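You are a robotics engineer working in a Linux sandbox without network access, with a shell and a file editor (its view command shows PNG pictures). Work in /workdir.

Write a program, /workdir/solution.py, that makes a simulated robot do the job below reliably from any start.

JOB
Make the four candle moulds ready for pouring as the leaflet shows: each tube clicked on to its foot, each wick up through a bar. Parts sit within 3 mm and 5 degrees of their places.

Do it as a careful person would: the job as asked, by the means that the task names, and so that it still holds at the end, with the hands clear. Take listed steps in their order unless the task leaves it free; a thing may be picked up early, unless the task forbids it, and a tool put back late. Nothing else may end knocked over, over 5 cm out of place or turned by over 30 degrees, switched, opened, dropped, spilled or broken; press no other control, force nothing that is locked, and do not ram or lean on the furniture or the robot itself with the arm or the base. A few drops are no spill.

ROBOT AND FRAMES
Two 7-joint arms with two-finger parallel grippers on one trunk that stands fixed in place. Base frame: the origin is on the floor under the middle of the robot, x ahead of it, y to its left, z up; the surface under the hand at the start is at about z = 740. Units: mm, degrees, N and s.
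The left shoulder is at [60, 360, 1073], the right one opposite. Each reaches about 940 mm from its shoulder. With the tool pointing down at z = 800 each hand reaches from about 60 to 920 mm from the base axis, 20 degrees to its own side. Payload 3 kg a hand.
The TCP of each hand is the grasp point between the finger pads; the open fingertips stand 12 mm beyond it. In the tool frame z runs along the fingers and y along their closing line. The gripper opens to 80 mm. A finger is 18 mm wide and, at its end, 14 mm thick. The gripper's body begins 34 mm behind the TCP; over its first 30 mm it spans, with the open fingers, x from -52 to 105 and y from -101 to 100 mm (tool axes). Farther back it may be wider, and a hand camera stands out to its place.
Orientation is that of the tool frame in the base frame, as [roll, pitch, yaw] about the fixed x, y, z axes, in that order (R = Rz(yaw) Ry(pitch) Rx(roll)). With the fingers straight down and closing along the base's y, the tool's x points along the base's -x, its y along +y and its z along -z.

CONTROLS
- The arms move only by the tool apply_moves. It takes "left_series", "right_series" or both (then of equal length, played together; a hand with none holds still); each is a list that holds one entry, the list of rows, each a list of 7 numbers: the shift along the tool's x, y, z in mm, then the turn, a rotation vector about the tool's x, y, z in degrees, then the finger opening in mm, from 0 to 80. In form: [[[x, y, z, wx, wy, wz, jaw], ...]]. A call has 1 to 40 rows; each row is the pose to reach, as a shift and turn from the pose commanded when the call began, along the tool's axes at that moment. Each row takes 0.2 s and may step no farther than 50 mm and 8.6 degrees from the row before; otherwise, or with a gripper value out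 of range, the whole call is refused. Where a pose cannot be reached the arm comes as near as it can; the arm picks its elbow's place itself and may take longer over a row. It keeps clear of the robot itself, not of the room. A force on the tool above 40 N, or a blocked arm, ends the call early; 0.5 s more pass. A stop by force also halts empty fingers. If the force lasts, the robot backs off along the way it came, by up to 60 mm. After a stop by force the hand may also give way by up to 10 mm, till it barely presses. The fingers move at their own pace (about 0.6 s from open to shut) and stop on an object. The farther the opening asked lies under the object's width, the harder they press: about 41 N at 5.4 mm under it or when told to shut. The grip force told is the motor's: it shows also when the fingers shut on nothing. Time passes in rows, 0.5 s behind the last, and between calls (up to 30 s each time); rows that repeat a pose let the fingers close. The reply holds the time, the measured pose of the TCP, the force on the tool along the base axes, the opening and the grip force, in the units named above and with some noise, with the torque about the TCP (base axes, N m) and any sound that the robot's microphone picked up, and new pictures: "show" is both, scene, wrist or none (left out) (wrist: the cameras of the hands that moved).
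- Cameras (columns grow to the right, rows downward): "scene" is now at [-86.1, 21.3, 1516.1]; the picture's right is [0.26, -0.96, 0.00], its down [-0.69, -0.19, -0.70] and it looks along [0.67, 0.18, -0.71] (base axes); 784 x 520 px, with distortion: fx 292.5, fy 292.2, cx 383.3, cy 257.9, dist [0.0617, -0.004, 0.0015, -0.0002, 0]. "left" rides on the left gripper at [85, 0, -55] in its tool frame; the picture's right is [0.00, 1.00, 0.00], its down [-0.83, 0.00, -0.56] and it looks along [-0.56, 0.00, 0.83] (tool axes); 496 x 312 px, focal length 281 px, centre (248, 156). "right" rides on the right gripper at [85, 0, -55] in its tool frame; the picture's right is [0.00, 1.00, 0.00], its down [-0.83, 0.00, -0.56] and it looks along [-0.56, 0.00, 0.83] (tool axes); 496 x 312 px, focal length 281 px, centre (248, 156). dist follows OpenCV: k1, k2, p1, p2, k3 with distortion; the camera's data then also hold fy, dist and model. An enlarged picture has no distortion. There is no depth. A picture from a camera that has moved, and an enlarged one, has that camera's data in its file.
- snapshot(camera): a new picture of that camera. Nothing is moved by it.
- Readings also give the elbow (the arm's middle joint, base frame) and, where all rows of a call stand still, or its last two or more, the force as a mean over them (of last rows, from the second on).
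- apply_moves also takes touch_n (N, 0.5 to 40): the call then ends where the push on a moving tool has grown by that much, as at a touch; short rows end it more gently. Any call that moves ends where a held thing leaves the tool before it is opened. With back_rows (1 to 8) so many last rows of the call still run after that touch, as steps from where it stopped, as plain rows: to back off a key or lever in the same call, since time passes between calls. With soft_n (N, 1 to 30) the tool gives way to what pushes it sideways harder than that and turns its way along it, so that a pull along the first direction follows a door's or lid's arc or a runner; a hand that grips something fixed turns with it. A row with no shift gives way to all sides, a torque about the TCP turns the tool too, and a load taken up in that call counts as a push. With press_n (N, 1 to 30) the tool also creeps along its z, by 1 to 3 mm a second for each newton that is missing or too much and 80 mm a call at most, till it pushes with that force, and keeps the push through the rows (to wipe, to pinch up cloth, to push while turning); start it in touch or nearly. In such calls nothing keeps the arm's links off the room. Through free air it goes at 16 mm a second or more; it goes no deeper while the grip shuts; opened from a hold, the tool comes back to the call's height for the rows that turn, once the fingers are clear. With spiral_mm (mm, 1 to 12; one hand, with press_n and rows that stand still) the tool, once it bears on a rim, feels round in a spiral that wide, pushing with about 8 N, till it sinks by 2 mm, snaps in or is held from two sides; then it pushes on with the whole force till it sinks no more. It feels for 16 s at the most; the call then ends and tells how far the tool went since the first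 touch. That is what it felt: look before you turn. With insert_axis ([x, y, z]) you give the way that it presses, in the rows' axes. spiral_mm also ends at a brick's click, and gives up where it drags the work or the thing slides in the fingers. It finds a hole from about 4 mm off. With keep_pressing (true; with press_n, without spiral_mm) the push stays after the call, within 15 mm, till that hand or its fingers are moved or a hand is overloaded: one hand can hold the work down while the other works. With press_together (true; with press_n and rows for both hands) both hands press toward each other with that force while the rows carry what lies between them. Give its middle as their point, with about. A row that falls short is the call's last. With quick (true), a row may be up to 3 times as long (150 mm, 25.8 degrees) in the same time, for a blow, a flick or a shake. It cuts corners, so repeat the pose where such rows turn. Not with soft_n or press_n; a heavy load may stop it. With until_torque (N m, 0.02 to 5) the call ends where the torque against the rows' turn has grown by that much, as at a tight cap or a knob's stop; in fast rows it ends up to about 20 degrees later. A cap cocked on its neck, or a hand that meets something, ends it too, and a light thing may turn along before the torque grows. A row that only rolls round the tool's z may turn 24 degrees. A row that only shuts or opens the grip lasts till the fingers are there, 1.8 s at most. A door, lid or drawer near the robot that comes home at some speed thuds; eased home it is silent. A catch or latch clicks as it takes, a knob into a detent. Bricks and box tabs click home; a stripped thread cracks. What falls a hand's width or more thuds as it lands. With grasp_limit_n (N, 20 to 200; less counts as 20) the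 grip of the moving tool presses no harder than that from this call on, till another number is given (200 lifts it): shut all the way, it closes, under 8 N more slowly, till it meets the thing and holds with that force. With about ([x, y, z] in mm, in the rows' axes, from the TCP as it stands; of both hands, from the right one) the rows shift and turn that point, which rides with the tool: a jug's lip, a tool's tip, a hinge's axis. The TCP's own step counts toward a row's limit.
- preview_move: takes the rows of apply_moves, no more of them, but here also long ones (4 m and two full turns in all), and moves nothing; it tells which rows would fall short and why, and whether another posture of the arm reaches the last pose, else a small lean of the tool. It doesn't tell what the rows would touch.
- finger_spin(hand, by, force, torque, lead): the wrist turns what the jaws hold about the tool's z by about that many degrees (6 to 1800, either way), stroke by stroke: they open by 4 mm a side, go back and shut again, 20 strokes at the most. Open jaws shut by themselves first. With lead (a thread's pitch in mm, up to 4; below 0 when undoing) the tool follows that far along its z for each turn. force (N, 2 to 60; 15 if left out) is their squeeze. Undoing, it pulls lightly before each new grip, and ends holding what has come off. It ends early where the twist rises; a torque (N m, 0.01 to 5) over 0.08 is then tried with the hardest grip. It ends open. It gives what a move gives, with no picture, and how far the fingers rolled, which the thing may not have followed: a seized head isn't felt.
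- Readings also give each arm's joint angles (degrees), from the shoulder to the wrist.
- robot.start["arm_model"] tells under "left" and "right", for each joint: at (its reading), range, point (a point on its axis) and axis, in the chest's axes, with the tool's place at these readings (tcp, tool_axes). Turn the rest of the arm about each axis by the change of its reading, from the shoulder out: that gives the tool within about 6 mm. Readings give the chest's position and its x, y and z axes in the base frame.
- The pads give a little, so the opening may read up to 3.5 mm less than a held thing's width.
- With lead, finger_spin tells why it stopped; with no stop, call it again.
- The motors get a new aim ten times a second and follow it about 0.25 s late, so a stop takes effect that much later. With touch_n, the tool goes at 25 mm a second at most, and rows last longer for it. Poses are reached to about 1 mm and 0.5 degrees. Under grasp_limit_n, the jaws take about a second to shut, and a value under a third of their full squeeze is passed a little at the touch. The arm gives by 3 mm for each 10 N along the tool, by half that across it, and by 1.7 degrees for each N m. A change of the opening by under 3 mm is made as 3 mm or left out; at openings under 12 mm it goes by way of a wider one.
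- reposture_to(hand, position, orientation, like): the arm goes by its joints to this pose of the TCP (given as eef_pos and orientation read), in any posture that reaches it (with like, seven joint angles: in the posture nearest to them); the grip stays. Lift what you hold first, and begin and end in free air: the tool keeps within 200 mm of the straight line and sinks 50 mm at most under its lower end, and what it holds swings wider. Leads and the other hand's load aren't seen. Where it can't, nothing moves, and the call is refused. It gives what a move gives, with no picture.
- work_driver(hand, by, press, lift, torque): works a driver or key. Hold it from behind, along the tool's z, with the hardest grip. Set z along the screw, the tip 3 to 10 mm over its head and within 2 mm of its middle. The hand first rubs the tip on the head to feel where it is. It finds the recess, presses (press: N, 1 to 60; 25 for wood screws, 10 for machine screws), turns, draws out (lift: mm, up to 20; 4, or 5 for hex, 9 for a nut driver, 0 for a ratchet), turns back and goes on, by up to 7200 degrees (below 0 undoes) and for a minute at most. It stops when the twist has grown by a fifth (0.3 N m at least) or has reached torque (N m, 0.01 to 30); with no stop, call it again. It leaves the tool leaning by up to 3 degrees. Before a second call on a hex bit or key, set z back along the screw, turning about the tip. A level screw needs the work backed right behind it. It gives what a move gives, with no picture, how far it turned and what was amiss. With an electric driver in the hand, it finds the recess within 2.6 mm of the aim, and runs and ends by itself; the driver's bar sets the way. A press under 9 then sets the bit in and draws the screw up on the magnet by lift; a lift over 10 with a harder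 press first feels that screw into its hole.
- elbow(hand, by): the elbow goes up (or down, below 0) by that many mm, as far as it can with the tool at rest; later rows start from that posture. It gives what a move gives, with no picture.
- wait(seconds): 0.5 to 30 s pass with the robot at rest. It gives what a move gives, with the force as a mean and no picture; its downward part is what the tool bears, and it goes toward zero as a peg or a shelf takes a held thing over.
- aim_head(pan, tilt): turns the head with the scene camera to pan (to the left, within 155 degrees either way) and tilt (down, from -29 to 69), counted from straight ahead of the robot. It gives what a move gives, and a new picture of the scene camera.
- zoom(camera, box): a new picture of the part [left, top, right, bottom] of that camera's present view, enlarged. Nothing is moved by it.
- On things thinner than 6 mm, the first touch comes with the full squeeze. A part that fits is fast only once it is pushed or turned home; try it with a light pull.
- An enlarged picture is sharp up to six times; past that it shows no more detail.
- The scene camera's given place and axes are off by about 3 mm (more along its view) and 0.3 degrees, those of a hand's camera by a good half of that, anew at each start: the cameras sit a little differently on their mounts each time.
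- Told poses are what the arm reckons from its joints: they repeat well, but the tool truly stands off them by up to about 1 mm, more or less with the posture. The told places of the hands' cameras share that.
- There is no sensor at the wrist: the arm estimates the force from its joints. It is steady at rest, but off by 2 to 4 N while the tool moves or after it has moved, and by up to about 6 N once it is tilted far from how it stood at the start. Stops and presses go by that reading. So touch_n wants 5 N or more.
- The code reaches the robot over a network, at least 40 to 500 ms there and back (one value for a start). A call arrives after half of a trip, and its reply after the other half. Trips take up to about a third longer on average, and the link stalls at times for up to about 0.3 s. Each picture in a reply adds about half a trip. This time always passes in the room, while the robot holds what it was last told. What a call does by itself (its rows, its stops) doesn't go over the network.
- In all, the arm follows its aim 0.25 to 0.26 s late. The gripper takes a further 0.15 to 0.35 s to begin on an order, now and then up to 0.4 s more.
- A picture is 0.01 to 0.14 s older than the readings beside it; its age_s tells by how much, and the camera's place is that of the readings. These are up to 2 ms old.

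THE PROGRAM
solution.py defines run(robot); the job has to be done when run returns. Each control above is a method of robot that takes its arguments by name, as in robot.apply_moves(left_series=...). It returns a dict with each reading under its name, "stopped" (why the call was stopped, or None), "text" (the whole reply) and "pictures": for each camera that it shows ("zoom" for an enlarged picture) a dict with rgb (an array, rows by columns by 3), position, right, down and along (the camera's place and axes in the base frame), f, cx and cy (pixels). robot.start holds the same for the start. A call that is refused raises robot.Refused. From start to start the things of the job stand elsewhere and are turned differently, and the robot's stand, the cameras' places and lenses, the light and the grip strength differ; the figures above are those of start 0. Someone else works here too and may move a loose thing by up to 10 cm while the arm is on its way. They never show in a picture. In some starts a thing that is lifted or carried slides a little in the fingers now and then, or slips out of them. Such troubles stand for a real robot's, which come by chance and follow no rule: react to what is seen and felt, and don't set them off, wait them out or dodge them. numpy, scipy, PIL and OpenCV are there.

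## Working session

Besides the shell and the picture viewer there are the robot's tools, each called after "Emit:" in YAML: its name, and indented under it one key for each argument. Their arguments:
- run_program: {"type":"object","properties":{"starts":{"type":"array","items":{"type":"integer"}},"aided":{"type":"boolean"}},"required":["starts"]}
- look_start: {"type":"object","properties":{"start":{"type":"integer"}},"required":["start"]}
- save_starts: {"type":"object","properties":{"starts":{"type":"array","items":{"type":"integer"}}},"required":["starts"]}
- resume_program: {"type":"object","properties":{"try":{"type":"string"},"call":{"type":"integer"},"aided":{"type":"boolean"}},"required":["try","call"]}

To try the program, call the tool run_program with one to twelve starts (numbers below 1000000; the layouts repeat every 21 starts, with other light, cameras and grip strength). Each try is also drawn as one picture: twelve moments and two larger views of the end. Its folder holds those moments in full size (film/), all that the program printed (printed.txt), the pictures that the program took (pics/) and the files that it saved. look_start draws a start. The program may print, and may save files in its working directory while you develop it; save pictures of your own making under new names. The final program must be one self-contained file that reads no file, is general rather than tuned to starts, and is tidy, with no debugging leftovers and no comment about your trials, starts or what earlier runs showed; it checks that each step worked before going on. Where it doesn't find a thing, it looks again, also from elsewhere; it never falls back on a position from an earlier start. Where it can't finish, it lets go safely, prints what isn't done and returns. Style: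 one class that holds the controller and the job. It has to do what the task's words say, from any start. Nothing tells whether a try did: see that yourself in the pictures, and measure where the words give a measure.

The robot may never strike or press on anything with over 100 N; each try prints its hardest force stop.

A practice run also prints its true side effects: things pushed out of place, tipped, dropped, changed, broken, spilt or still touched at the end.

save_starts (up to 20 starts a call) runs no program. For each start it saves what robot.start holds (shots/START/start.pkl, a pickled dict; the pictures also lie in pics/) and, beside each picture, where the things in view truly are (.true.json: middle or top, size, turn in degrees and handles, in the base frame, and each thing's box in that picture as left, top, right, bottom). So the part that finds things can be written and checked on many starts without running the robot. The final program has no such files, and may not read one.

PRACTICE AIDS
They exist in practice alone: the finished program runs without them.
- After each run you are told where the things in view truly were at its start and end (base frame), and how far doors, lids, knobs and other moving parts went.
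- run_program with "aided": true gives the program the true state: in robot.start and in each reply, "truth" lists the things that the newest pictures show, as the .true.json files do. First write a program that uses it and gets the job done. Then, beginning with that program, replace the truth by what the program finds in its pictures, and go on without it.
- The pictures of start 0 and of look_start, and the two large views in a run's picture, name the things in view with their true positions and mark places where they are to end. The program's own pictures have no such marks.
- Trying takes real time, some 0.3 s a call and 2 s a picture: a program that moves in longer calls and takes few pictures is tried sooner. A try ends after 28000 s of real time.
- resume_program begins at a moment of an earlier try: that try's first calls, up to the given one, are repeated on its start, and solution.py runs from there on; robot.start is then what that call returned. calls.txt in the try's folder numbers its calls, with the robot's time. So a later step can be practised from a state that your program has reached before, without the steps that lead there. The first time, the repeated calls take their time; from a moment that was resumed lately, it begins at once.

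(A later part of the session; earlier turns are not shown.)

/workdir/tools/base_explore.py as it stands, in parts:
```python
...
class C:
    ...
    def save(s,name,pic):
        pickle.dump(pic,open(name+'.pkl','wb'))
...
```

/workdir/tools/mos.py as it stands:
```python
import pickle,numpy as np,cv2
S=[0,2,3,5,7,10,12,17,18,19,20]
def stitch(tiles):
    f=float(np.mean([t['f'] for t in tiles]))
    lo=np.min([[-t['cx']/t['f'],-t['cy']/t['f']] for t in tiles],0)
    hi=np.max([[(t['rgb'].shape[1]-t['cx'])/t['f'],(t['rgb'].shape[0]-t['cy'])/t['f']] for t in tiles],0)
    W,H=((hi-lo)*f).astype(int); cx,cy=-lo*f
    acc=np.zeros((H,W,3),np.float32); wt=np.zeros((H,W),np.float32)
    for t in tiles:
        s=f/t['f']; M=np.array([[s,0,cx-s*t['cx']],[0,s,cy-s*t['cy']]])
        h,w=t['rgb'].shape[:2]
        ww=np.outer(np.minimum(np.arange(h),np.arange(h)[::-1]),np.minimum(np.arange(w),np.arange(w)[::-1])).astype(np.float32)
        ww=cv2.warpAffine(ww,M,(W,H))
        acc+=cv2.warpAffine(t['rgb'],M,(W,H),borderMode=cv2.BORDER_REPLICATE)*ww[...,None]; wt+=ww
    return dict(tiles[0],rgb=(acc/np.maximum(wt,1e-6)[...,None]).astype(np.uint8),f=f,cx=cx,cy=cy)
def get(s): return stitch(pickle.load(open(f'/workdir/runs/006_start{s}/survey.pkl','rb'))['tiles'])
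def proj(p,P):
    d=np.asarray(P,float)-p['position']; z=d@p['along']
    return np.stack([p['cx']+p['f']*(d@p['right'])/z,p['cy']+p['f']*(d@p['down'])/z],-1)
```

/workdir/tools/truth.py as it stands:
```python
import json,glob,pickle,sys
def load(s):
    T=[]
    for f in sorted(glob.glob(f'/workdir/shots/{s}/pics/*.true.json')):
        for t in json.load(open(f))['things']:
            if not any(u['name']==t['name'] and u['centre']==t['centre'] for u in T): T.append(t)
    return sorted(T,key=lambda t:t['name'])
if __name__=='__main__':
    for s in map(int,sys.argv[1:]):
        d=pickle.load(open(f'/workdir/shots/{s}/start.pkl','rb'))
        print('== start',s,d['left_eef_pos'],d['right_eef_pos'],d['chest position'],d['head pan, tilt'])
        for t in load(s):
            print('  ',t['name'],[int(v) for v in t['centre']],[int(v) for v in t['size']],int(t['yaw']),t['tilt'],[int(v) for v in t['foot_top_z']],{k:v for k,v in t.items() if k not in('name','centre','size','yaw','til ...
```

View /workdir/pics/m.png

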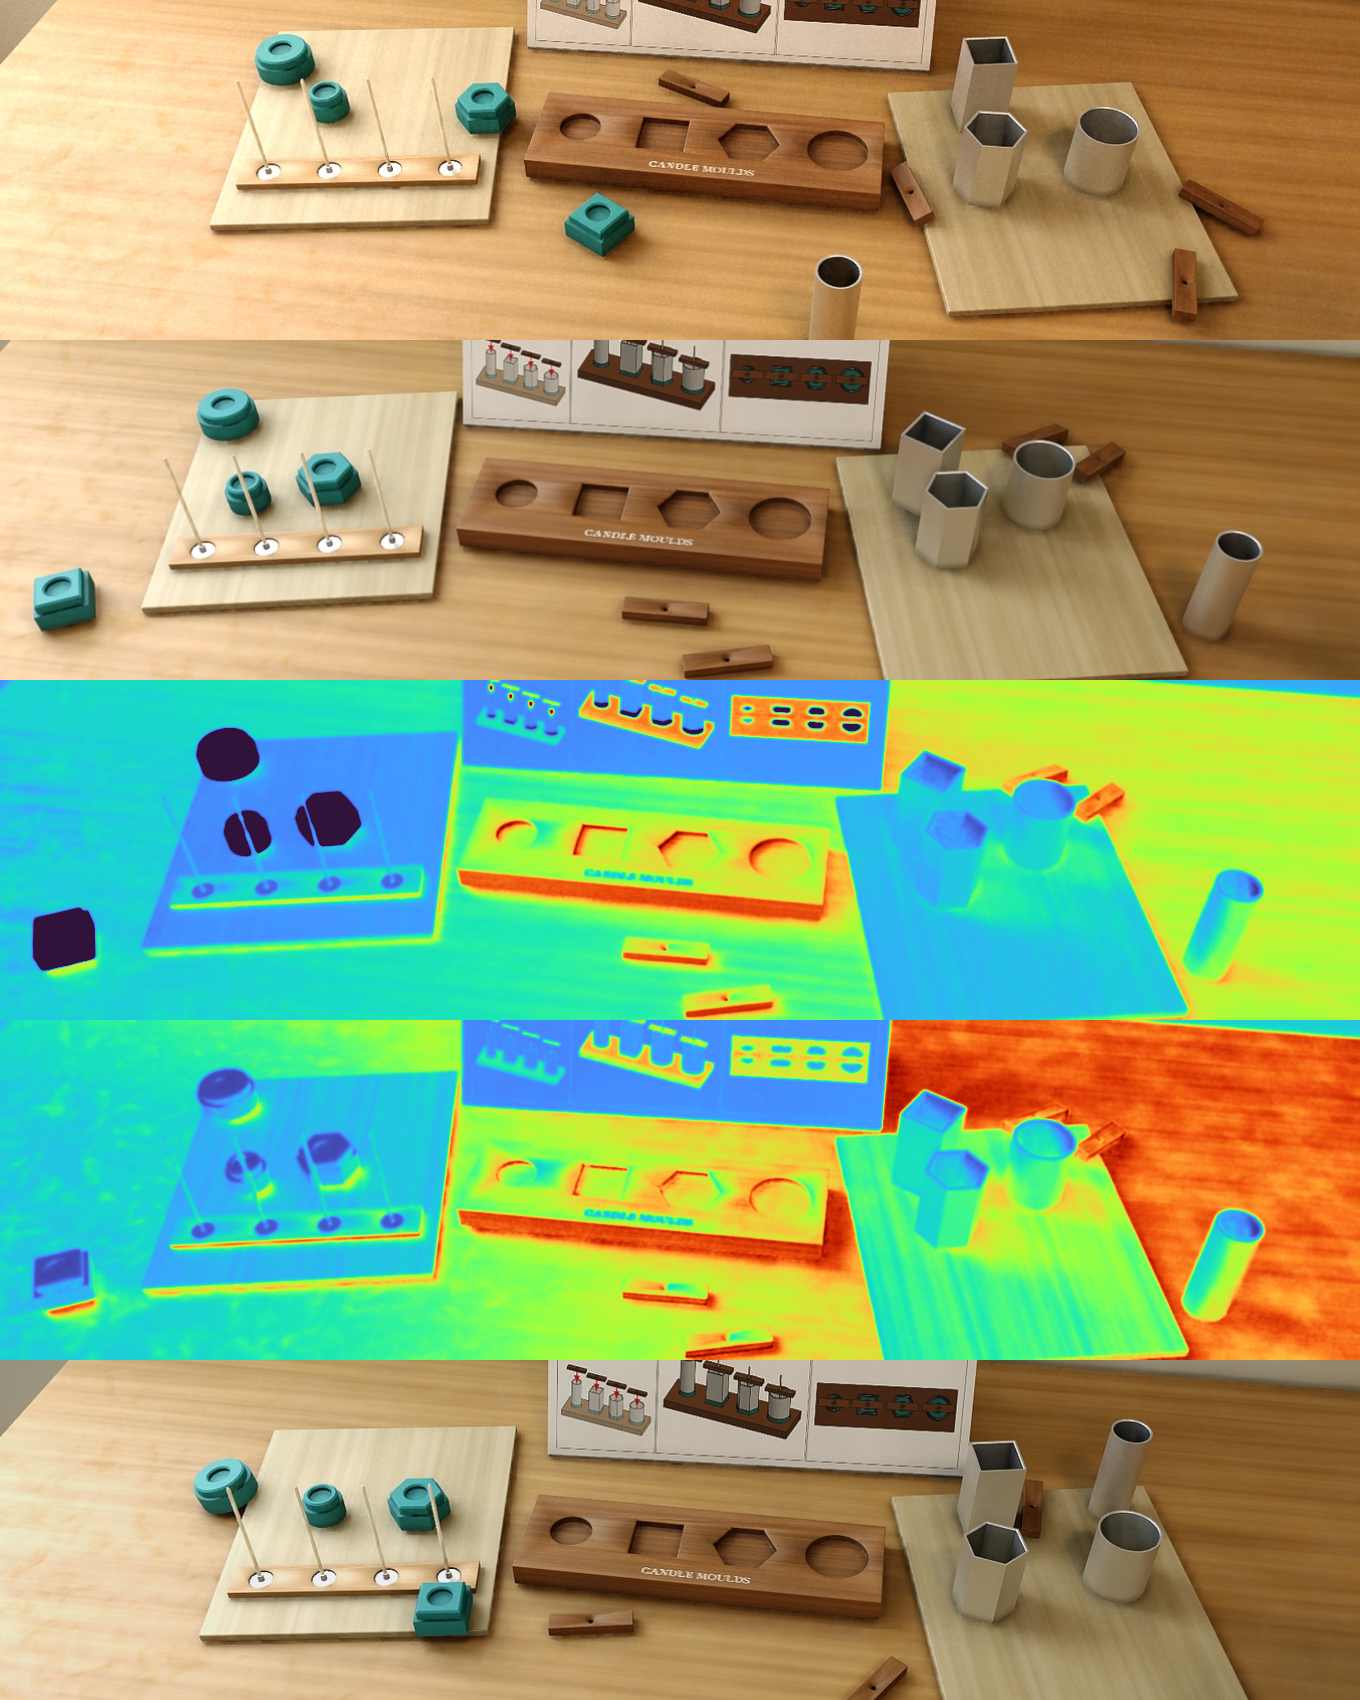

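```bash
cd /workdir; mkdir -p src; cat > src/a_head.py <<'E'
"""Assembles the candle mould set: feet into the base, wicks into the feet, tubes, then bars.

Things are found by matching the edges of their shapes with the pictures. Each grip is
chosen for reach and clearance both where the part lies and where it has to go.
Poses are 4 x 4 matrices; lengths are in mm, angles in degrees, forces in N.
"""
from itertools import product
from types import SimpleNamespace as Record

import cv2
import numpy as np
from scipy.spatial.transform import Rotation

X, Y, Z = np.eye(3)
ROUND = 40  # number of sides that stand for a circle


# ---------------------------------------------------------------------------- poses

def shift(*offset):
    pose = np.eye(4)
    pose[:3, 3] = np.ravel(offset)
    return pose


def turn(vector):
    pose = np.eye(4)
    pose[:3, :3] = cv2.Rodrigues(np.radians(np.asarray(vector, float)))[0]
    return pose


def turned(pose, vector):
    """The pose turned about its own origin; the rotation vector is in the outer axes."""
    return shift(pose[:3, 3]) @ turn(vector) @ shift(-pose[:3, 3]) @ pose


def rotation_vector(pose):
    return Rotation.from_matrix(pose[..., :3, :3]).as_rotvec(degrees=True)


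def carry(pose, points):
    return np.asarray(points) @ pose[:3, :3].T + pose[:3, 3]


def length(vectors):
    return np.linalg.norm(vectors, axis=-1)


def unit(vectors):
    return vectors / np.maximum(length(vectors), 1e-9)[..., None]


def angle(a, b):
    return np.degrees(np.arccos(np.clip(np.sum(unit(a) * unit(b), -1), -1, 1)))


def swing(a, b):
    """The shortest rotation vector that takes direction a to direction b."""
    return unit(np.cross(a, b)) * angle(a, b)


inv = np.linalg.inv


# ---------------------------------------------------------------------------- shapes

def ring(sides, radius, z, stretch=0.0, x=0.0):
    """Corners of a regular outline whose flats lie `radius` from its middle."""
    angles = np.pi / 2 + (np.arange(sides) + 0.5) * 2 * np.pi / sides
    reach = radius if sides == ROUND else radius / np.cos(np.pi / sides)
    along = reach * np.cos(angles)
    return np.column_stack([x + along + stretch * np.sign(along), reach * np.sin(angles),
                            np.full(sides, z)])


def edge_samples(a, b, face_a, face_b, spacing, smooth=False):
    """Rows of point, direction, the normals of the two faces, and 1 for a mere outline."""
    count = max(1, round(length(b - a) / spacing))
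    return [[*(a + (b - a) * (i + 0.5) / count), *unit(b - a), *face_a, *face_b, smooth]
            for i in range(count)]


def make_shape(bodies, marks=(), spacing=2.5, **facts):
    """A shape of convex bodies (stacks of rings), with marks (ring, normal) on their ends."""
    edges, hulls, cloud = [], [], []
    for rings in map(np.array, bodies):
        levels, sides = rings.shape[:2]
        ahead = np.roll(rings, -1, 1)
        walls = unit(np.cross(ahead[:-1] - rings[:-1], rings[1:] - rings[:-1]))
        faces = np.concatenate([[[-Z] * sides], walls, [[Z] * sides]])
        for j, i in product(range(levels), range(sides)):
            if i % max(1, int(0.6 * spacing / length(ahead[j, i] - rings[j, i]))) == 0:
                edges += edge_samples(rings[j, i], ahead[j, i], faces[j, i], faces[j + 1, i],
                                      spacing)
            if j + 1 < levels:
                edges += edge_samples(rings[j, i], rings[j + 1, i], walls[j, i - 1],
                                      walls[j, i], spacing, sides == ROUND)
        planes = np.dstack([walls, np.sum(walls * rings[:-1], -1)]).reshape(-1, 4)
        hulls.append(np.vstack([planes, [*-Z, -rings[0, 0, 2]], [*Z, rings[-1, 0, 2]]]))
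        cloud.append(surface_points(rings, hulls[-1]))
    for corners, normal in marks:
        for a, b in zip(corners, np.roll(corners, -1, 0)):
            edges += edge_samples(a, b, normal, normal, spacing)
    corners = np.vstack([np.reshape(rings, (-1, 3)) for rings in bodies])
    cloud = np.vstack([corners, np.array(edges)[:, :3], *cloud])
    cloud = cloud[np.unique(np.round(cloud / (4 + spacing / 2)), axis=0, return_index=True)[1]]
    return Record(edges=np.array(edges), hulls=hulls, cloud=cloud, corners=corners,
                  radius=length(corners).max(), **facts)


def surface_points(rings, hull):
    """Points of a grid through a convex body that lie just under its surface."""
    low, high = rings.min((0, 1)), rings.max((0, 1))
    grid = np.meshgrid(*(np.linspace(a, b, int((b - a) / 6) + 2) for a, b in zip(low, high)))
    points = np.stack(grid, -1).reshape(-1, 3)
    depth = (hull[:, 3] - points @ hull[:, :3].T).min(1)
    return points[(depth > -0.01) & (depth < 3)]


def prism(sides, radius, low, high, stretch=0.0):
    return [ring(sides, radius, low, stretch), ring(sides, radius, high, stretch)]


def block(long, wide, high):
    return prism(4, wide / 2, -high / 2, high / 2, (long - wide) / 2)

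E
cat > src/c_vision.py <<'E'

# ---------------------------------------------------------------------------- pictures

def make_view(picture, correction=np.eye(4), covers=()):
    """A picture with its camera; covers are the (shape, pose) pairs that may hide things."""
    camera = shift(picture["position"])
    axes = np.column_stack([picture["right"], picture["down"], picture["along"]])
    camera[:3, :3] = Rotation.from_matrix(axes).as_matrix()
    logs = cv2.GaussianBlur(np.log(picture["rgb"].astype(np.float32) + 30), (0, 0), 0.8)
    tones = cv2.transform(logs, np.array([[0.33, 0.34, 0.33], [1.2, -1.2, 0], [0, 0.7, -0.7]]))
    grain = length(tones[::4, 2::4][:, :tones.shape[1] // 4]
                   - tones[::4, ::4][:, :tones.shape[1] // 4]) / 2
    return Record(camera=camera @ correction, f=picture["f"], tones=tones, covers=list(covers),
                  centre=np.array([picture["cx"], picture["cy"]]), maps={},
                  size=np.array(tones.shape[1::-1]),
                  faint=max(0.012, 1.6 * np.median(grain[grain > 0])))


def stitch(tiles):
    """One picture out of enlargements taken from the same place."""
    f = np.mean([t["f"] for t in tiles])
    spans = [(np.array([(0, 0), t["rgb"].shape[1::-1]]) - (t["cx"], t["cy"])) / t["f"] * f
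             for t in tiles]
    low = np.min(spans, (0, 1))
    width, height = (np.max(spans, (0, 1)) - low).astype(int)
    rgb = np.zeros((height, width, 3), np.uint8)
    for tile, span in zip(tiles, spans):
        warp = np.column_stack([np.eye(2) * f / tile["f"], span[0] - low])
        cv2.warpAffine(tile["rgb"], warp, (width, height), rgb, borderMode=cv2.BORDER_TRANSPARENT)
    return dict(tiles[0], rgb=rgb, f=f, cx=-low[0], cy=-low[1])


def project(view, points):
    local = (points - view.camera[:3, 3]) @ view.camera[:3, :3]
    return view.centre + view.f * local[..., :2] / np.maximum(local[..., 2:], 1.0)


def on_level(view, pixel, z):
    """Where the line of sight through a pixel meets the height z."""
    ray = view.camera[:3, :3] @ [*(pixel - view.centre) / view.f, 1]
    return view.camera[:3, 3] + ray * (z - view.camera[2, 3]) / ray[2]


def pixels_per_mm(view, point):
    return view.f / max((point - view.camera[:3, 3]) @ view.camera[:3, 2], 60.0)


def tones_at(view, pixels):
    pixels = pixels.astype(np.float32)
    return cv2.remap(view.tones, pixels[..., 0], pixels[..., 1], cv2.INTER_LINEAR,
                     borderMode=cv2.BORDER_REPLICATE)


def hidden(points, eye, covers):
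    """Which of the points lie behind one of the covers, seen from the eye."""
    result = np.zeros(len(points), bool)
    sights = unit(points - eye)
    for shape, pose in covers:
        middle = pose[:3, 3] - eye
        near = np.flatnonzero(middle @ middle - (sights @ middle) ** 2 < shape.radius ** 2)
        if not len(near):
            continue
        starts = (points[near] - pose[:3, 3]) @ pose[:3, :3]
        rays = -middle @ pose[:3, :3] - starts
        for hull in shape.hulls:
            rate = rays @ hull[:, :3].T + 1e-9
            meet = (hull[:, 3] - 0.3 - starts @ hull[:, :3].T) / rate
            result[near] |= (np.where(rate < 0, meet, 0).max(1, initial=0)
                             < np.where(rate > 0, meet, 1).min(1, initial=1))
    return result


def seen_edges(shape, pose, view, covers=None):
    """The shape's edge points that show in the view: places, pixels and picture normals."""
    eye = view.camera[:3, 3]
    edges = shape.edges
    to_eye = (eye - pose[:3, 3]) @ pose[:3, :3] - edges[:, :3]
    first, second = (np.einsum("ij,ij->i", to_eye, edges[:, i:i + 3]) > 0 for i in (6, 9))
    edges = edges[np.where(edges[:, 12] > 0, first != second, first | second)]
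    points = carry(pose, edges[:, :3])
    pixels = project(view, points)
    along = project(view, carry(pose, edges[:, :3] + edges[:, 3:6])) - pixels
    keep = np.all((pixels > 3) & (pixels < view.size - 4), 1)
    keep &= length(along) > 0.25 * pixels_per_mm(view, pose[:3, 3])
    own = [(shape, pose)] if len(shape.hulls) > 1 else []
    keep[keep] = ~hidden(points[keep], eye, own + (view.covers if covers is None else covers))
    return points[keep], pixels[keep], unit(along[keep]) @ [[0, 1], [-1, 0]]


def edge_peaks(view, pixels, normals, reach):
    """Offsets and strengths (0 to 1) of the picture's edges across each edge point."""
    steps = np.arange(-reach - 2, reach + 3)
    line = pixels[:, None] + steps[:, None] * normals[:, None]
    side = 1.5 * (normals @ [[0, 1], [-1, 0]])[:, None]
    before, middle, after = (tones_at(view, line + k * side) for k in (-1, 0, 1))
    profile = (before + middle + after) / 3
    slope = length(profile[:, 2:] - profile[:, :-2]) / 2
    left, peak, right = slope[:, :-2], slope[:, 1:-1], slope[:, 2:]
    clean = np.maximum(peak - length(after - before)[:, 2:-2] / 2, 0) ** 2
    strength = clean / (clean + view.faint ** 2) * ((peak >= left) & (peak > right))
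    fine = (right - left) / np.maximum(2 * (2 * peak - left - right), 1e-6)
    return steps[2:-2] + np.clip(fine, -0.5, 0.5), strength


def support(shape, pose, views):
    """The share of the shape's edges that the views bear out."""
    total, count = 0.0, 0
    for view in views:
        _, pixels, normals = seen_edges(shape, pose, view)
        if len(pixels):
            slack = max(0.9, 0.25 * pixels_per_mm(view, pose[:3, 3]))
            offset, strength = edge_peaks(view, pixels, normals, int(2 * slack) + 1)
            total += (strength * np.exp(-0.5 * (offset / slack) ** 2)).max(1).sum()
            count += len(pixels)
    return total / (count + 10)


def fit(shape, pose, views, doubt, expected=None, slacks=(1.5, 0.8, 0.4, 0.2)):
    """Draws the pose on to the edges of the views; returns its support and the pose.

    doubt: how far the pose may lie from the expected one, in mm and degrees about x, y, z.
    """
    expected = pose if expected is None else expected
    stiffness = np.diag(1 / np.square(np.asarray(doubt, float)))
    for slack in slacks:
        sets = []
        for view in views:
            points, pixels, normals = seen_edges(shape, pose, view)
            if len(points) < 6:
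                continue
            arms = np.radians(points - pose[:3, 3])
            motions = [X, Y, Z, np.cross(X, arms), np.cross(Y, arms), np.cross(Z, arms)]
            rates = np.column_stack([np.sum((project(view, points + m) - pixels) * normals, 1)
                                     for m in motions])
            sigma = max(0.7, slack * pixels_per_mm(view, points.mean(0)))
            sets.append((rates, sigma, *edge_peaks(view, pixels, normals, int(3 * sigma) + 2)))
        drift = np.r_[pose[:3, 3] - expected[:3, 3], rotation_vector(pose @ inv(expected))]
        step = np.zeros(6)
        for _ in range(6):
            matrix, pull = stiffness.copy(), -stiffness @ drift
            for rates, sigma, offset, strength in sets:
                weight = strength * np.exp(-0.5 * ((offset - (rates @ step)[:, None]) / sigma) ** 2)
                weight /= (weight.sum(1, keepdims=True) + 0.3) * 2 * sigma ** 2
                matrix += rates.T @ (rates * weight.sum(1, keepdims=True))
                pull += rates.T @ (weight * offset).sum(1)
            step = np.linalg.solve(matrix, pull)
        pose = shift(step[:3]) @ turned(pose, step[3:])
    return support(shape, pose, views), pose


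def edge_maps(view, cell):
    """How strongly an edge of each of twelve directions shows in cells of that many pixels."""
    if cell not in view.maps:
        dx, dy = (cv2.Sobel(view.tones, cv2.CV_32F, *order, scale=1 / 8)
                  for order in ((1, 0), (0, 1)))
        xx, xy, yy = (np.einsum("ijk,ijk->ij", a, b) for a, b in ((dx, dx), (dx, dy), (dy, dy)))
        power = np.hypot(xx - yy, 2 * xy)
        strength = power / (power + np.float32(1.5 * view.faint) ** 2)
        heading = np.arctan2(2 * xy, xx - yy)
        layers = []
        for k in range(12):
            layer = strength * np.clip(3.5 * np.cos(heading - k * np.pi / 6) - 2.4, 0, 1)
            layer = cv2.dilate(layer, np.ones((cell | 1, cell | 1), np.uint8))
            layers.append(cv2.GaussianBlur(layer, (0, 0), 0.4 * cell)[::cell, ::cell].copy())
        view.maps[cell] = np.array(layers) - 0.5 * np.mean(layers, 0)
    return view.maps[cell]


def slide(shape, poses, view, reach, grain=1.5):
    """Slides each pose across the view by up to `reach` mm; (score, pose) pairs, best first."""
    scale = pixels_per_mm(view, np.mean([pose[:3, 3] for pose in poses], 0))
    cell = max(2, round(grain * scale))
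    span = int(reach * scale / cell) + 1
    maps = np.pad(edge_maps(view, cell), ((0, 0), (span, span + 1), (span, span + 1)))
    windows = np.lib.stride_tricks.sliding_window_view(maps, (2 * span + 1,) * 2, (1, 2))
    found = []
    for pose in poses:
        _, pixels, normals = seen_edges(shape, pose, view, [] if reach > 30 else None)
        if len(pixels) < 12:
            continue
        some = slice(None, None, len(pixels) // 130 + 1)
        column, row = np.round(pixels[some] / cell).astype(int).T
        layer = np.round(np.arctan2(normals[some, 1], normals[some, 0]) * 12 / np.pi).astype(int)
        scores = windows[layer % 12, row, column].sum(0) / (len(row) + 5)
        down, right = np.subtract(np.unravel_index(scores.argmax(), scores.shape), span)
        step = view.camera[:3, :2] @ (right, down) * cell / pixels_per_mm(view, pose[:3, 3])
        found.append((scores.max(), shift(step) @ pose))
    return sorted(found, key=lambda pair: -pair[0])

E
cat > tools/dbg.py <<'E'
import json,numpy as np,cv2
from PIL import Image
def loadpic(p):
    d=json.load(open(p.replace('.png','.json'))); d={k:(np.array(v) if isinstance(v,list) else v) for k,v in d.items()}
    d['rgb']=np.array(Image.open(p).convert('RGB')); return d
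def draw(M,rgb,view,items,sc=2):
    im=cv2.resize(rgb,None,fx=sc,fy=sc,interpolation=cv2.INTER_CUBIC)
    for k,(sh,pose) in enumerate(items):
        _,px,_=M.seen_edges(sh,pose,view)
        for p in px: cv2.circle(im,tuple(np.round(((p+.5)*sc-.5)*16).astype(int)),14,[(255,0,0),(0,0,255),(255,0,255)][k%3],-1,cv2.LINE_AA,4)
    return im
def grid(ims,cols,out='/workdir/pics/m.png'):
    h=max(i.shape[0] for i in ims); w=max(i.shape[1] for i in ims)
    W=np.zeros((h*((len(ims)+cols-1)//cols),w*cols,3),np.uint8)
    for k,i in enumerate(ims): W[k//cols*h:k//cols*h+i.shape[0],k%cols*w:k%cols*w+i.shape[1]]=i
    Image.fromarray(W).save(out)
E
cat src/a_head.py src/c_vision.py > tools/lib0.py
cat > tools/dims.py <<'E'
import sys; sys.path.insert(0,'/workdir/tools')
import lib0 as M
from lib0 import *
from dbg import *
def foot(n,r,hb,rs,hs,rt,rr):
    return make_shape([prism(n,r,-13.5,hb-13.5),[ring(n,rs,hb-13.5),ring(n,rs,hs-13.5),ring(n,rt,13.5)]],[(ring(ROUND,rr,13.5),Z)])
def tube(n,r,h,ri): return make_shape([prism(n,r,-h/2,h/2)],[(ring(n,ri,h/2),Z),(ring(n,ri,-h/2),-Z)])
def base(p0,p1,p2,p3,r0,r1,r2,r3): return make_shape([block(330,100,24)],[(ring(n,r,12,x=p),Z) for n,r,p in zip((ROUND,4,6,ROUND),(r0,r1,r2,r3),(p0,p1,p2,p3))],4)
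def wick(ht,rc,hc,rr): return make_shape([prism(ROUND,10,-55,ht-55),prism(ROUND,rc,ht-55,hc-55),[ring(ROUND,rr,hc-55),ring(ROUND,rr,53),ring(ROUND,.7,55)]])
def bar(r,z): return make_shape([block(74,18,10)],[(ring(ROUND,r,z),Z)])
D='/workdir/runs/004_start1/pics/%03d_zoom.png'
P=lambda x,y,z,a: shift(x,y,z)@turn(Z*a)
jobs=[('hexfoot',lambda *p:foot(6,25,*p),[17,21.5,25,19.5,12],P(801,432,761.5,-152),[3,16]),
('slimfoot',lambda *p:foot(ROUND,19,*p),[17,15.5,25,13.5,12],P(712,538,761.5,0),[4,12]),
('sqfoot',lambda *p:foot(4,22,*p),[17,18.5,25,16.5,12],P(826,640,761.5,148),[11]),
('base',base,[-120,-40,40,120,20,23,26,29],P(715,180,752,-90),[24,25]),
('wick',wick,[1.5,2.8,8,1.5],P(640,457,806,0),[15,16,17]),
('bar',bar,[2.2,2],P(540,126,745,-59),[21]),
('hextube',lambda *p:tube(6,24,72,*p),[22.5],P(698,-81,784,107),[30])]
ims=[]
for name,fn,p,pose,ids in jobs:
    pics=[loadpic(D%i) for i in ids]; views=[make_view(q) for q in pics]
    groups=[views] if name in('base','wick') else [[v] for v in views]
    sh=fn(*p); doubt=[3,3,2,.3,.3,2]
    poses=[fit(sh,slide(sh,[pose],g[0],6,.7)[0][1],g,doubt,pose)[1] for g in groups]
    for stp in (.7,.3,.1):
        for i in range(len(p)):
            best=[]
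            for d in (-2,-1,0,1,2):
                q=list(p); q[i]+=d*stp; sh=fn(*q)
                r=[fit(sh,po,g,doubt,pose,(.4,.2)) for po,g in zip(poses,groups)]
                best.append((sum(x[0] for x in r),q,[x[1] for x in r]))
            sc,p,poses=max(best,key=lambda b:b[0])
    print(name,np.round(p,2),round(sc/len(groups),2),[(po[:3,3]-pose[:3,3]).round(1) for po in poses])
    for k,(q,v) in enumerate(zip(pics,views)): ims.append(draw(M,q['rgb'],v,[(fn(*p),poses[min(k,len(poses)-1)])],1.3))
grid(ims,3)
E
time python3 tools/dims.py
```

```text
hexfoot [17.5 21.8 25.1 20.2 12.1] 0.78 [array([ 1. ,  0.5, -0.8]), array([ 5.6, -0.5, -1.9])]
slimfoot [17.5 15.8 25.  14.3 12.1] 0.83 [array([ 0.8,  0.9, -0.7]), array([ 1.4, -0.6, -0.7])]
sqfoot [17.7 18.8 25.2 17.3 12.1] 0.8 [array([ 2.5,  0.4, -1.5])]
base [-118.5  -41.6   41.1  118.6   19.6   23.    24.7   29.6] 0.53 [array([ 0.4,  0.5, -0.7])]
wick [0.1 0.7 6.1 0. ] 0.64 [array([0.6, 0.5, 2.7])]
bar [ 2.1 -0.2] 0.84 [array([ 0.6,  0.8, -2.2])]
hextube [24.] 0.92 [array([-1.1,  0.7,  1.4])]
real	0m11.160s
user	0m11.062s
sys	0m0.103s
```

View /workdir/pics/m.png

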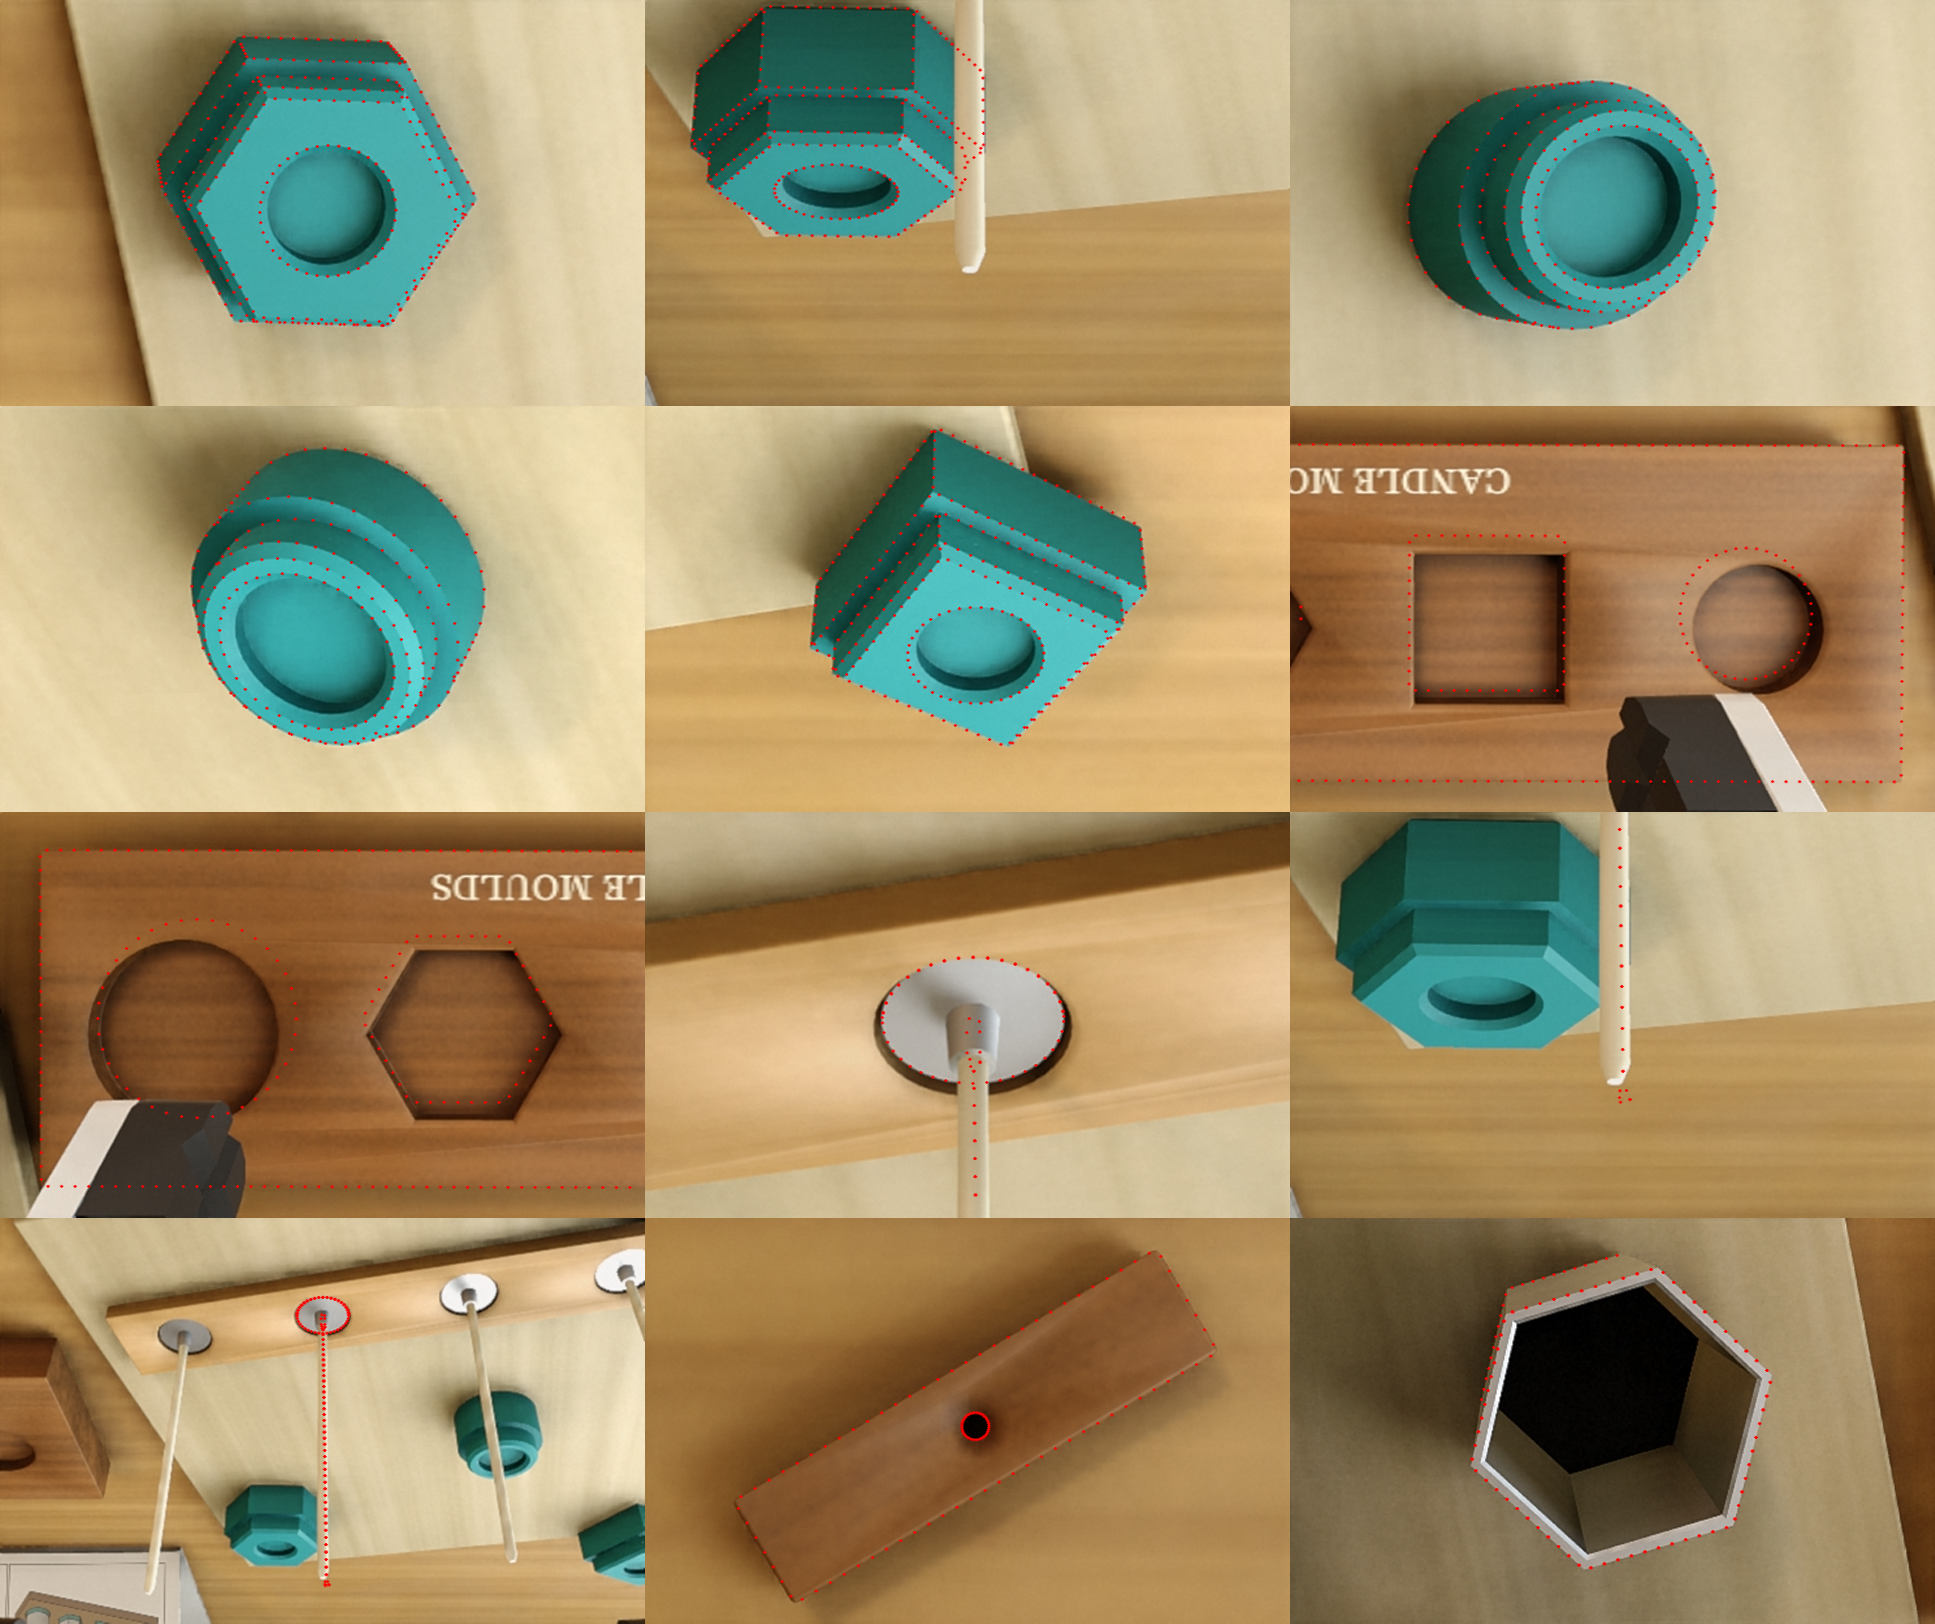

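```bash
cd /workdir; cat > tools/dims2.py <<'E'
import sys; sys.path.insert(0,'/workdir/tools')
import lib0 as M
from lib0 import *
from dbg import *
D='/workdir/runs/004_start1/pics/%03d_zoom.png'
P=lambda x,y,z,a: shift(x,y,z)@turn(Z*a)
def base(c,y,p,z=12): return make_shape([block(330,100,24)],[(ring(n,r+c,z,x=k*p)+Y*y,Z) for n,r,k in zip((ROUND,4,6,ROUND),(19,22,25,28),(-1.5,-.5,.5,1.5))],4)
pics=[loadpic(D%i) for i in (24,25)]; views=[make_view(q) for q in pics]
pose=P(715.4,180.5,751.3,-90)
R=[(fit(base(c,y,p),pose,views,[3,3,2,.3,.3,2]),c,y,p) for c in (.3,.6,.9,1.2,1.5,1.8) for y in (3.5,4,4.5,5,5.5) for p in (81.5,82,82.5)]
R.sort(key=lambda r:-r[0][0]); print([(round(r[0][0],2),)+r[1:] for r in R[:6]])
pose=R[0][0][1]; ims=[]
sp=loadpic('/workdir/runs/003_start1/pics/008_zoom.png'); sv=make_view(sp); sh=base(*R[0][1:])
sc,spose=fit(sh,slide(sh,[pose],sv,15)[0][1],[sv],[8,8,8,.5,.5,2]); print(sc,spose[:3,3])
for (pp,vv,po) in ((None,None,pose),(sp,sv,spose)):
  for k,x in enumerate((-123,-41,41,123)):
    g=np.arange(-33,33,1/7); G=np.stack([*np.meshgrid(g+x,g+R[0][2]),np.full((len(g),)*2,12)],-1)
    px=project(vv or views[k//2],carry(po,G)).astype(np.float32)
    im=cv2.remap((pp or pics[k//2])['rgb'],px[...,0],px[...,1],cv2.INTER_CUBIC)
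    im=np.clip((im.astype(float)-20)*1.7,0,255).astype(np.uint8)
    r=19+3*k
    for q in ring((ROUND,4,6,ROUND)[k],r,0): cv2.circle(im,tuple(((q[:2]+33)*7).round().astype(int)),1,(0,255,0),-1)
    for s in (-1,1): cv2.line(im,(225,round((33+s*r)*7)),(237,round((33+s*r)*7)),(0,255,0))
    ims.append(im)
w=make_shape([prism(ROUND,10,-55,-53.5),prism(ROUND,2.75,-53.5,-46.5),[ring(ROUND,1.5,-46.5),ring(ROUND,1.5,53),ring(ROUND,.8,55)]])
pics=[loadpic(D%i) for i in (15,16)]; views=[make_view(q) for q in pics]
sc,po=fit(w,P(641,457.3,806,0),views,[2,2,.5,.3,.3,1]); print(sc,po[:3,3])
for q,v in zip(pics,views): ims.append(draw(M,q['rgb'],v,[(w,po)],2.5)[200:662,400:862])
grid(ims,4)
E
time python3 tools/dims2.py
```

```text
[(np.float64(0.67), 0.3, 4.5, 81.5), (np.float64(0.64), 0.3, 5, 81.5), (np.float64(0.62), 0.6, 4.5, 81.5), (np.float64(0.62), 0.6, 5, 81.5), (np.float64(0.59), 0.3, 4.5, 82), (np.float64(0.58), 0.9, 4.5, 81.5)]
0.6977496136442226 [715.2732644  186.91312878 755.69616624]
0.5820535880636667 [641.30395226 457.07737921 806.38172613]
real	0m3.476s
user	0m3.627s
sys	0m0.064s
```

View /workdir/pics/m.png

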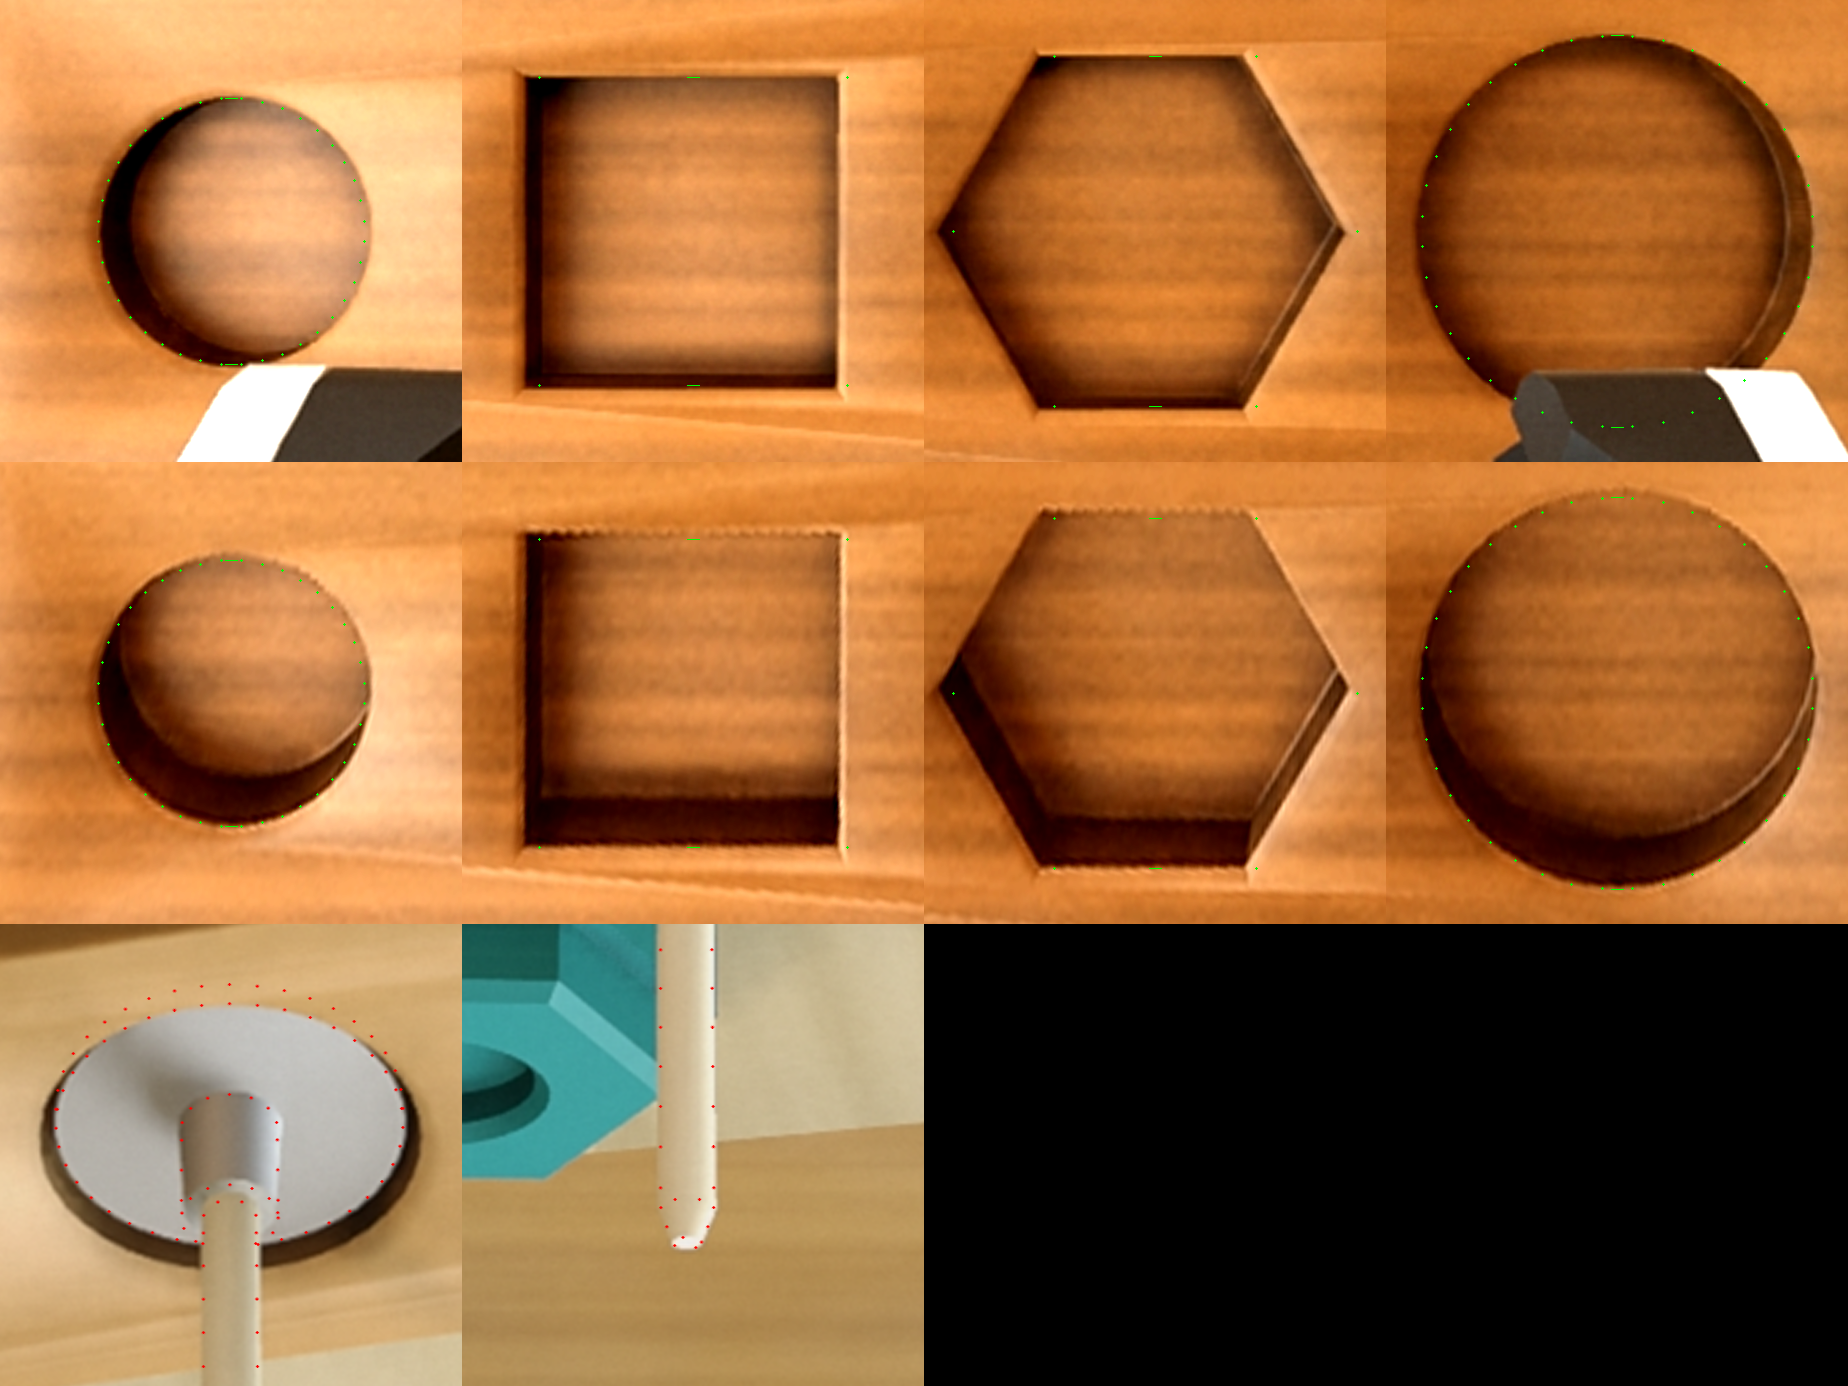

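```bash
cd /workdir; cat > tools/dims3.py <<'E'
import sys; sys.path.insert(0,'/workdir/tools')
import lib0 as M, pickle
from lib0 import *
from dbg import *
from mos import S
from truth import load
D='/workdir/runs/004_start1/pics/%03d_zoom.png'
P=lambda x,y,z,a: shift(x,y,z)@turn(Z*a)
def base(c,y,z,*xs): return make_shape([block(330,100,24)],[(ring(n,r+c,z,x=k)+Y*y,Z) for n,r,k in zip((ROUND,4,6,ROUND),(19,22,25,28),xs)],4)
groups=[[make_view(loadpic(D%i)) for i in (24,25)],[make_view(loadpic('/workdir/runs/003_start1/pics/008_zoom.png'))]]
poses=[P(715.4,180.5,751.3,-90),P(715.3,186.9,755.7,-90)]
p=[.3,4.8,10.5,-122.6,-42.5,39,122.8]
poses=[fit(base(*p),po,g,[5,5,5,.3,.3,2])[1] for po,g in zip(poses,groups)]
for stp in (.3,.15,.1,.1):
    for i in range(len(p)):
        best=[]
        for d in (-2,-1,0,1,2):
            q=list(p); q[i]+=d*stp; sh=base(*q)
            r=[fit(sh,po,g,[5,5,5,.3,.3,2],None,(.4,.2)) for po,g in zip(poses,groups)]
            best.append((sum(x[0] for x in r),q,[x[1] for x in r]))
        sc,p,poses=max(best,key=lambda b:b[0])
print(sc/2,np.round(p,2))
ims=[]
for s in (5,19,20):
    m=stitch(pickle.load(open(f'/workdir/runs/006_start{s}/survey.pkl','rb'))['tiles']); v=make_view(m)
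    t=[t for t in load(s) if t['name']=='mould base'][0]; tp=P(*t['centre'],t['yaw'])
    sc,po=fit(sh,slide(sh,[tp],v,20)[0][1],[v],[8,8,8,.5,.5,2],tp); off=po[:3,3]-tp[:3,3]; print(s,sc,off.round(1),v.faint)
    gx=np.arange(1100,500,-1.); gy=np.arange(700,-400,-1.)
    yy,xx=np.meshgrid(gy,gx); px=project(v,np.stack([xx,yy,xx*0+748],-1)+off).astype(np.float32)
    im=cv2.remap(m['rgb'],px[...,0],px[...,1],cv2.INTER_CUBIC); im[::100,::4]=(0,0,255); im[::4,::100]=(0,0,255)
    u,w=project(v,np.array([950,130,870])).astype(int)
    print(u-350,max(w-300,0))
    ims.append(np.hstack([im,m['rgb'][max(w-300,0):max(w-300,0)+600,u-350:u+350]]))
grid(ims[:2],1)
E
time python3 tools/dims3.py
```

```text
0.8219349343990638 [   0.55    4.95   10.7  -123.05  -43.05   39.    123.  ]
5 0.795815443932761 [4.5 3.9 0.2] 0.012
848 0
19 0.7468174190020321 [3.3 3.1 5.3] 0.012
842 0
20 0.8058295685938036 [11.1 -3.1 -9.7] 0.012
841 0
real	0m5.902s
user	0m5.878s
sys	0m0.271s
```

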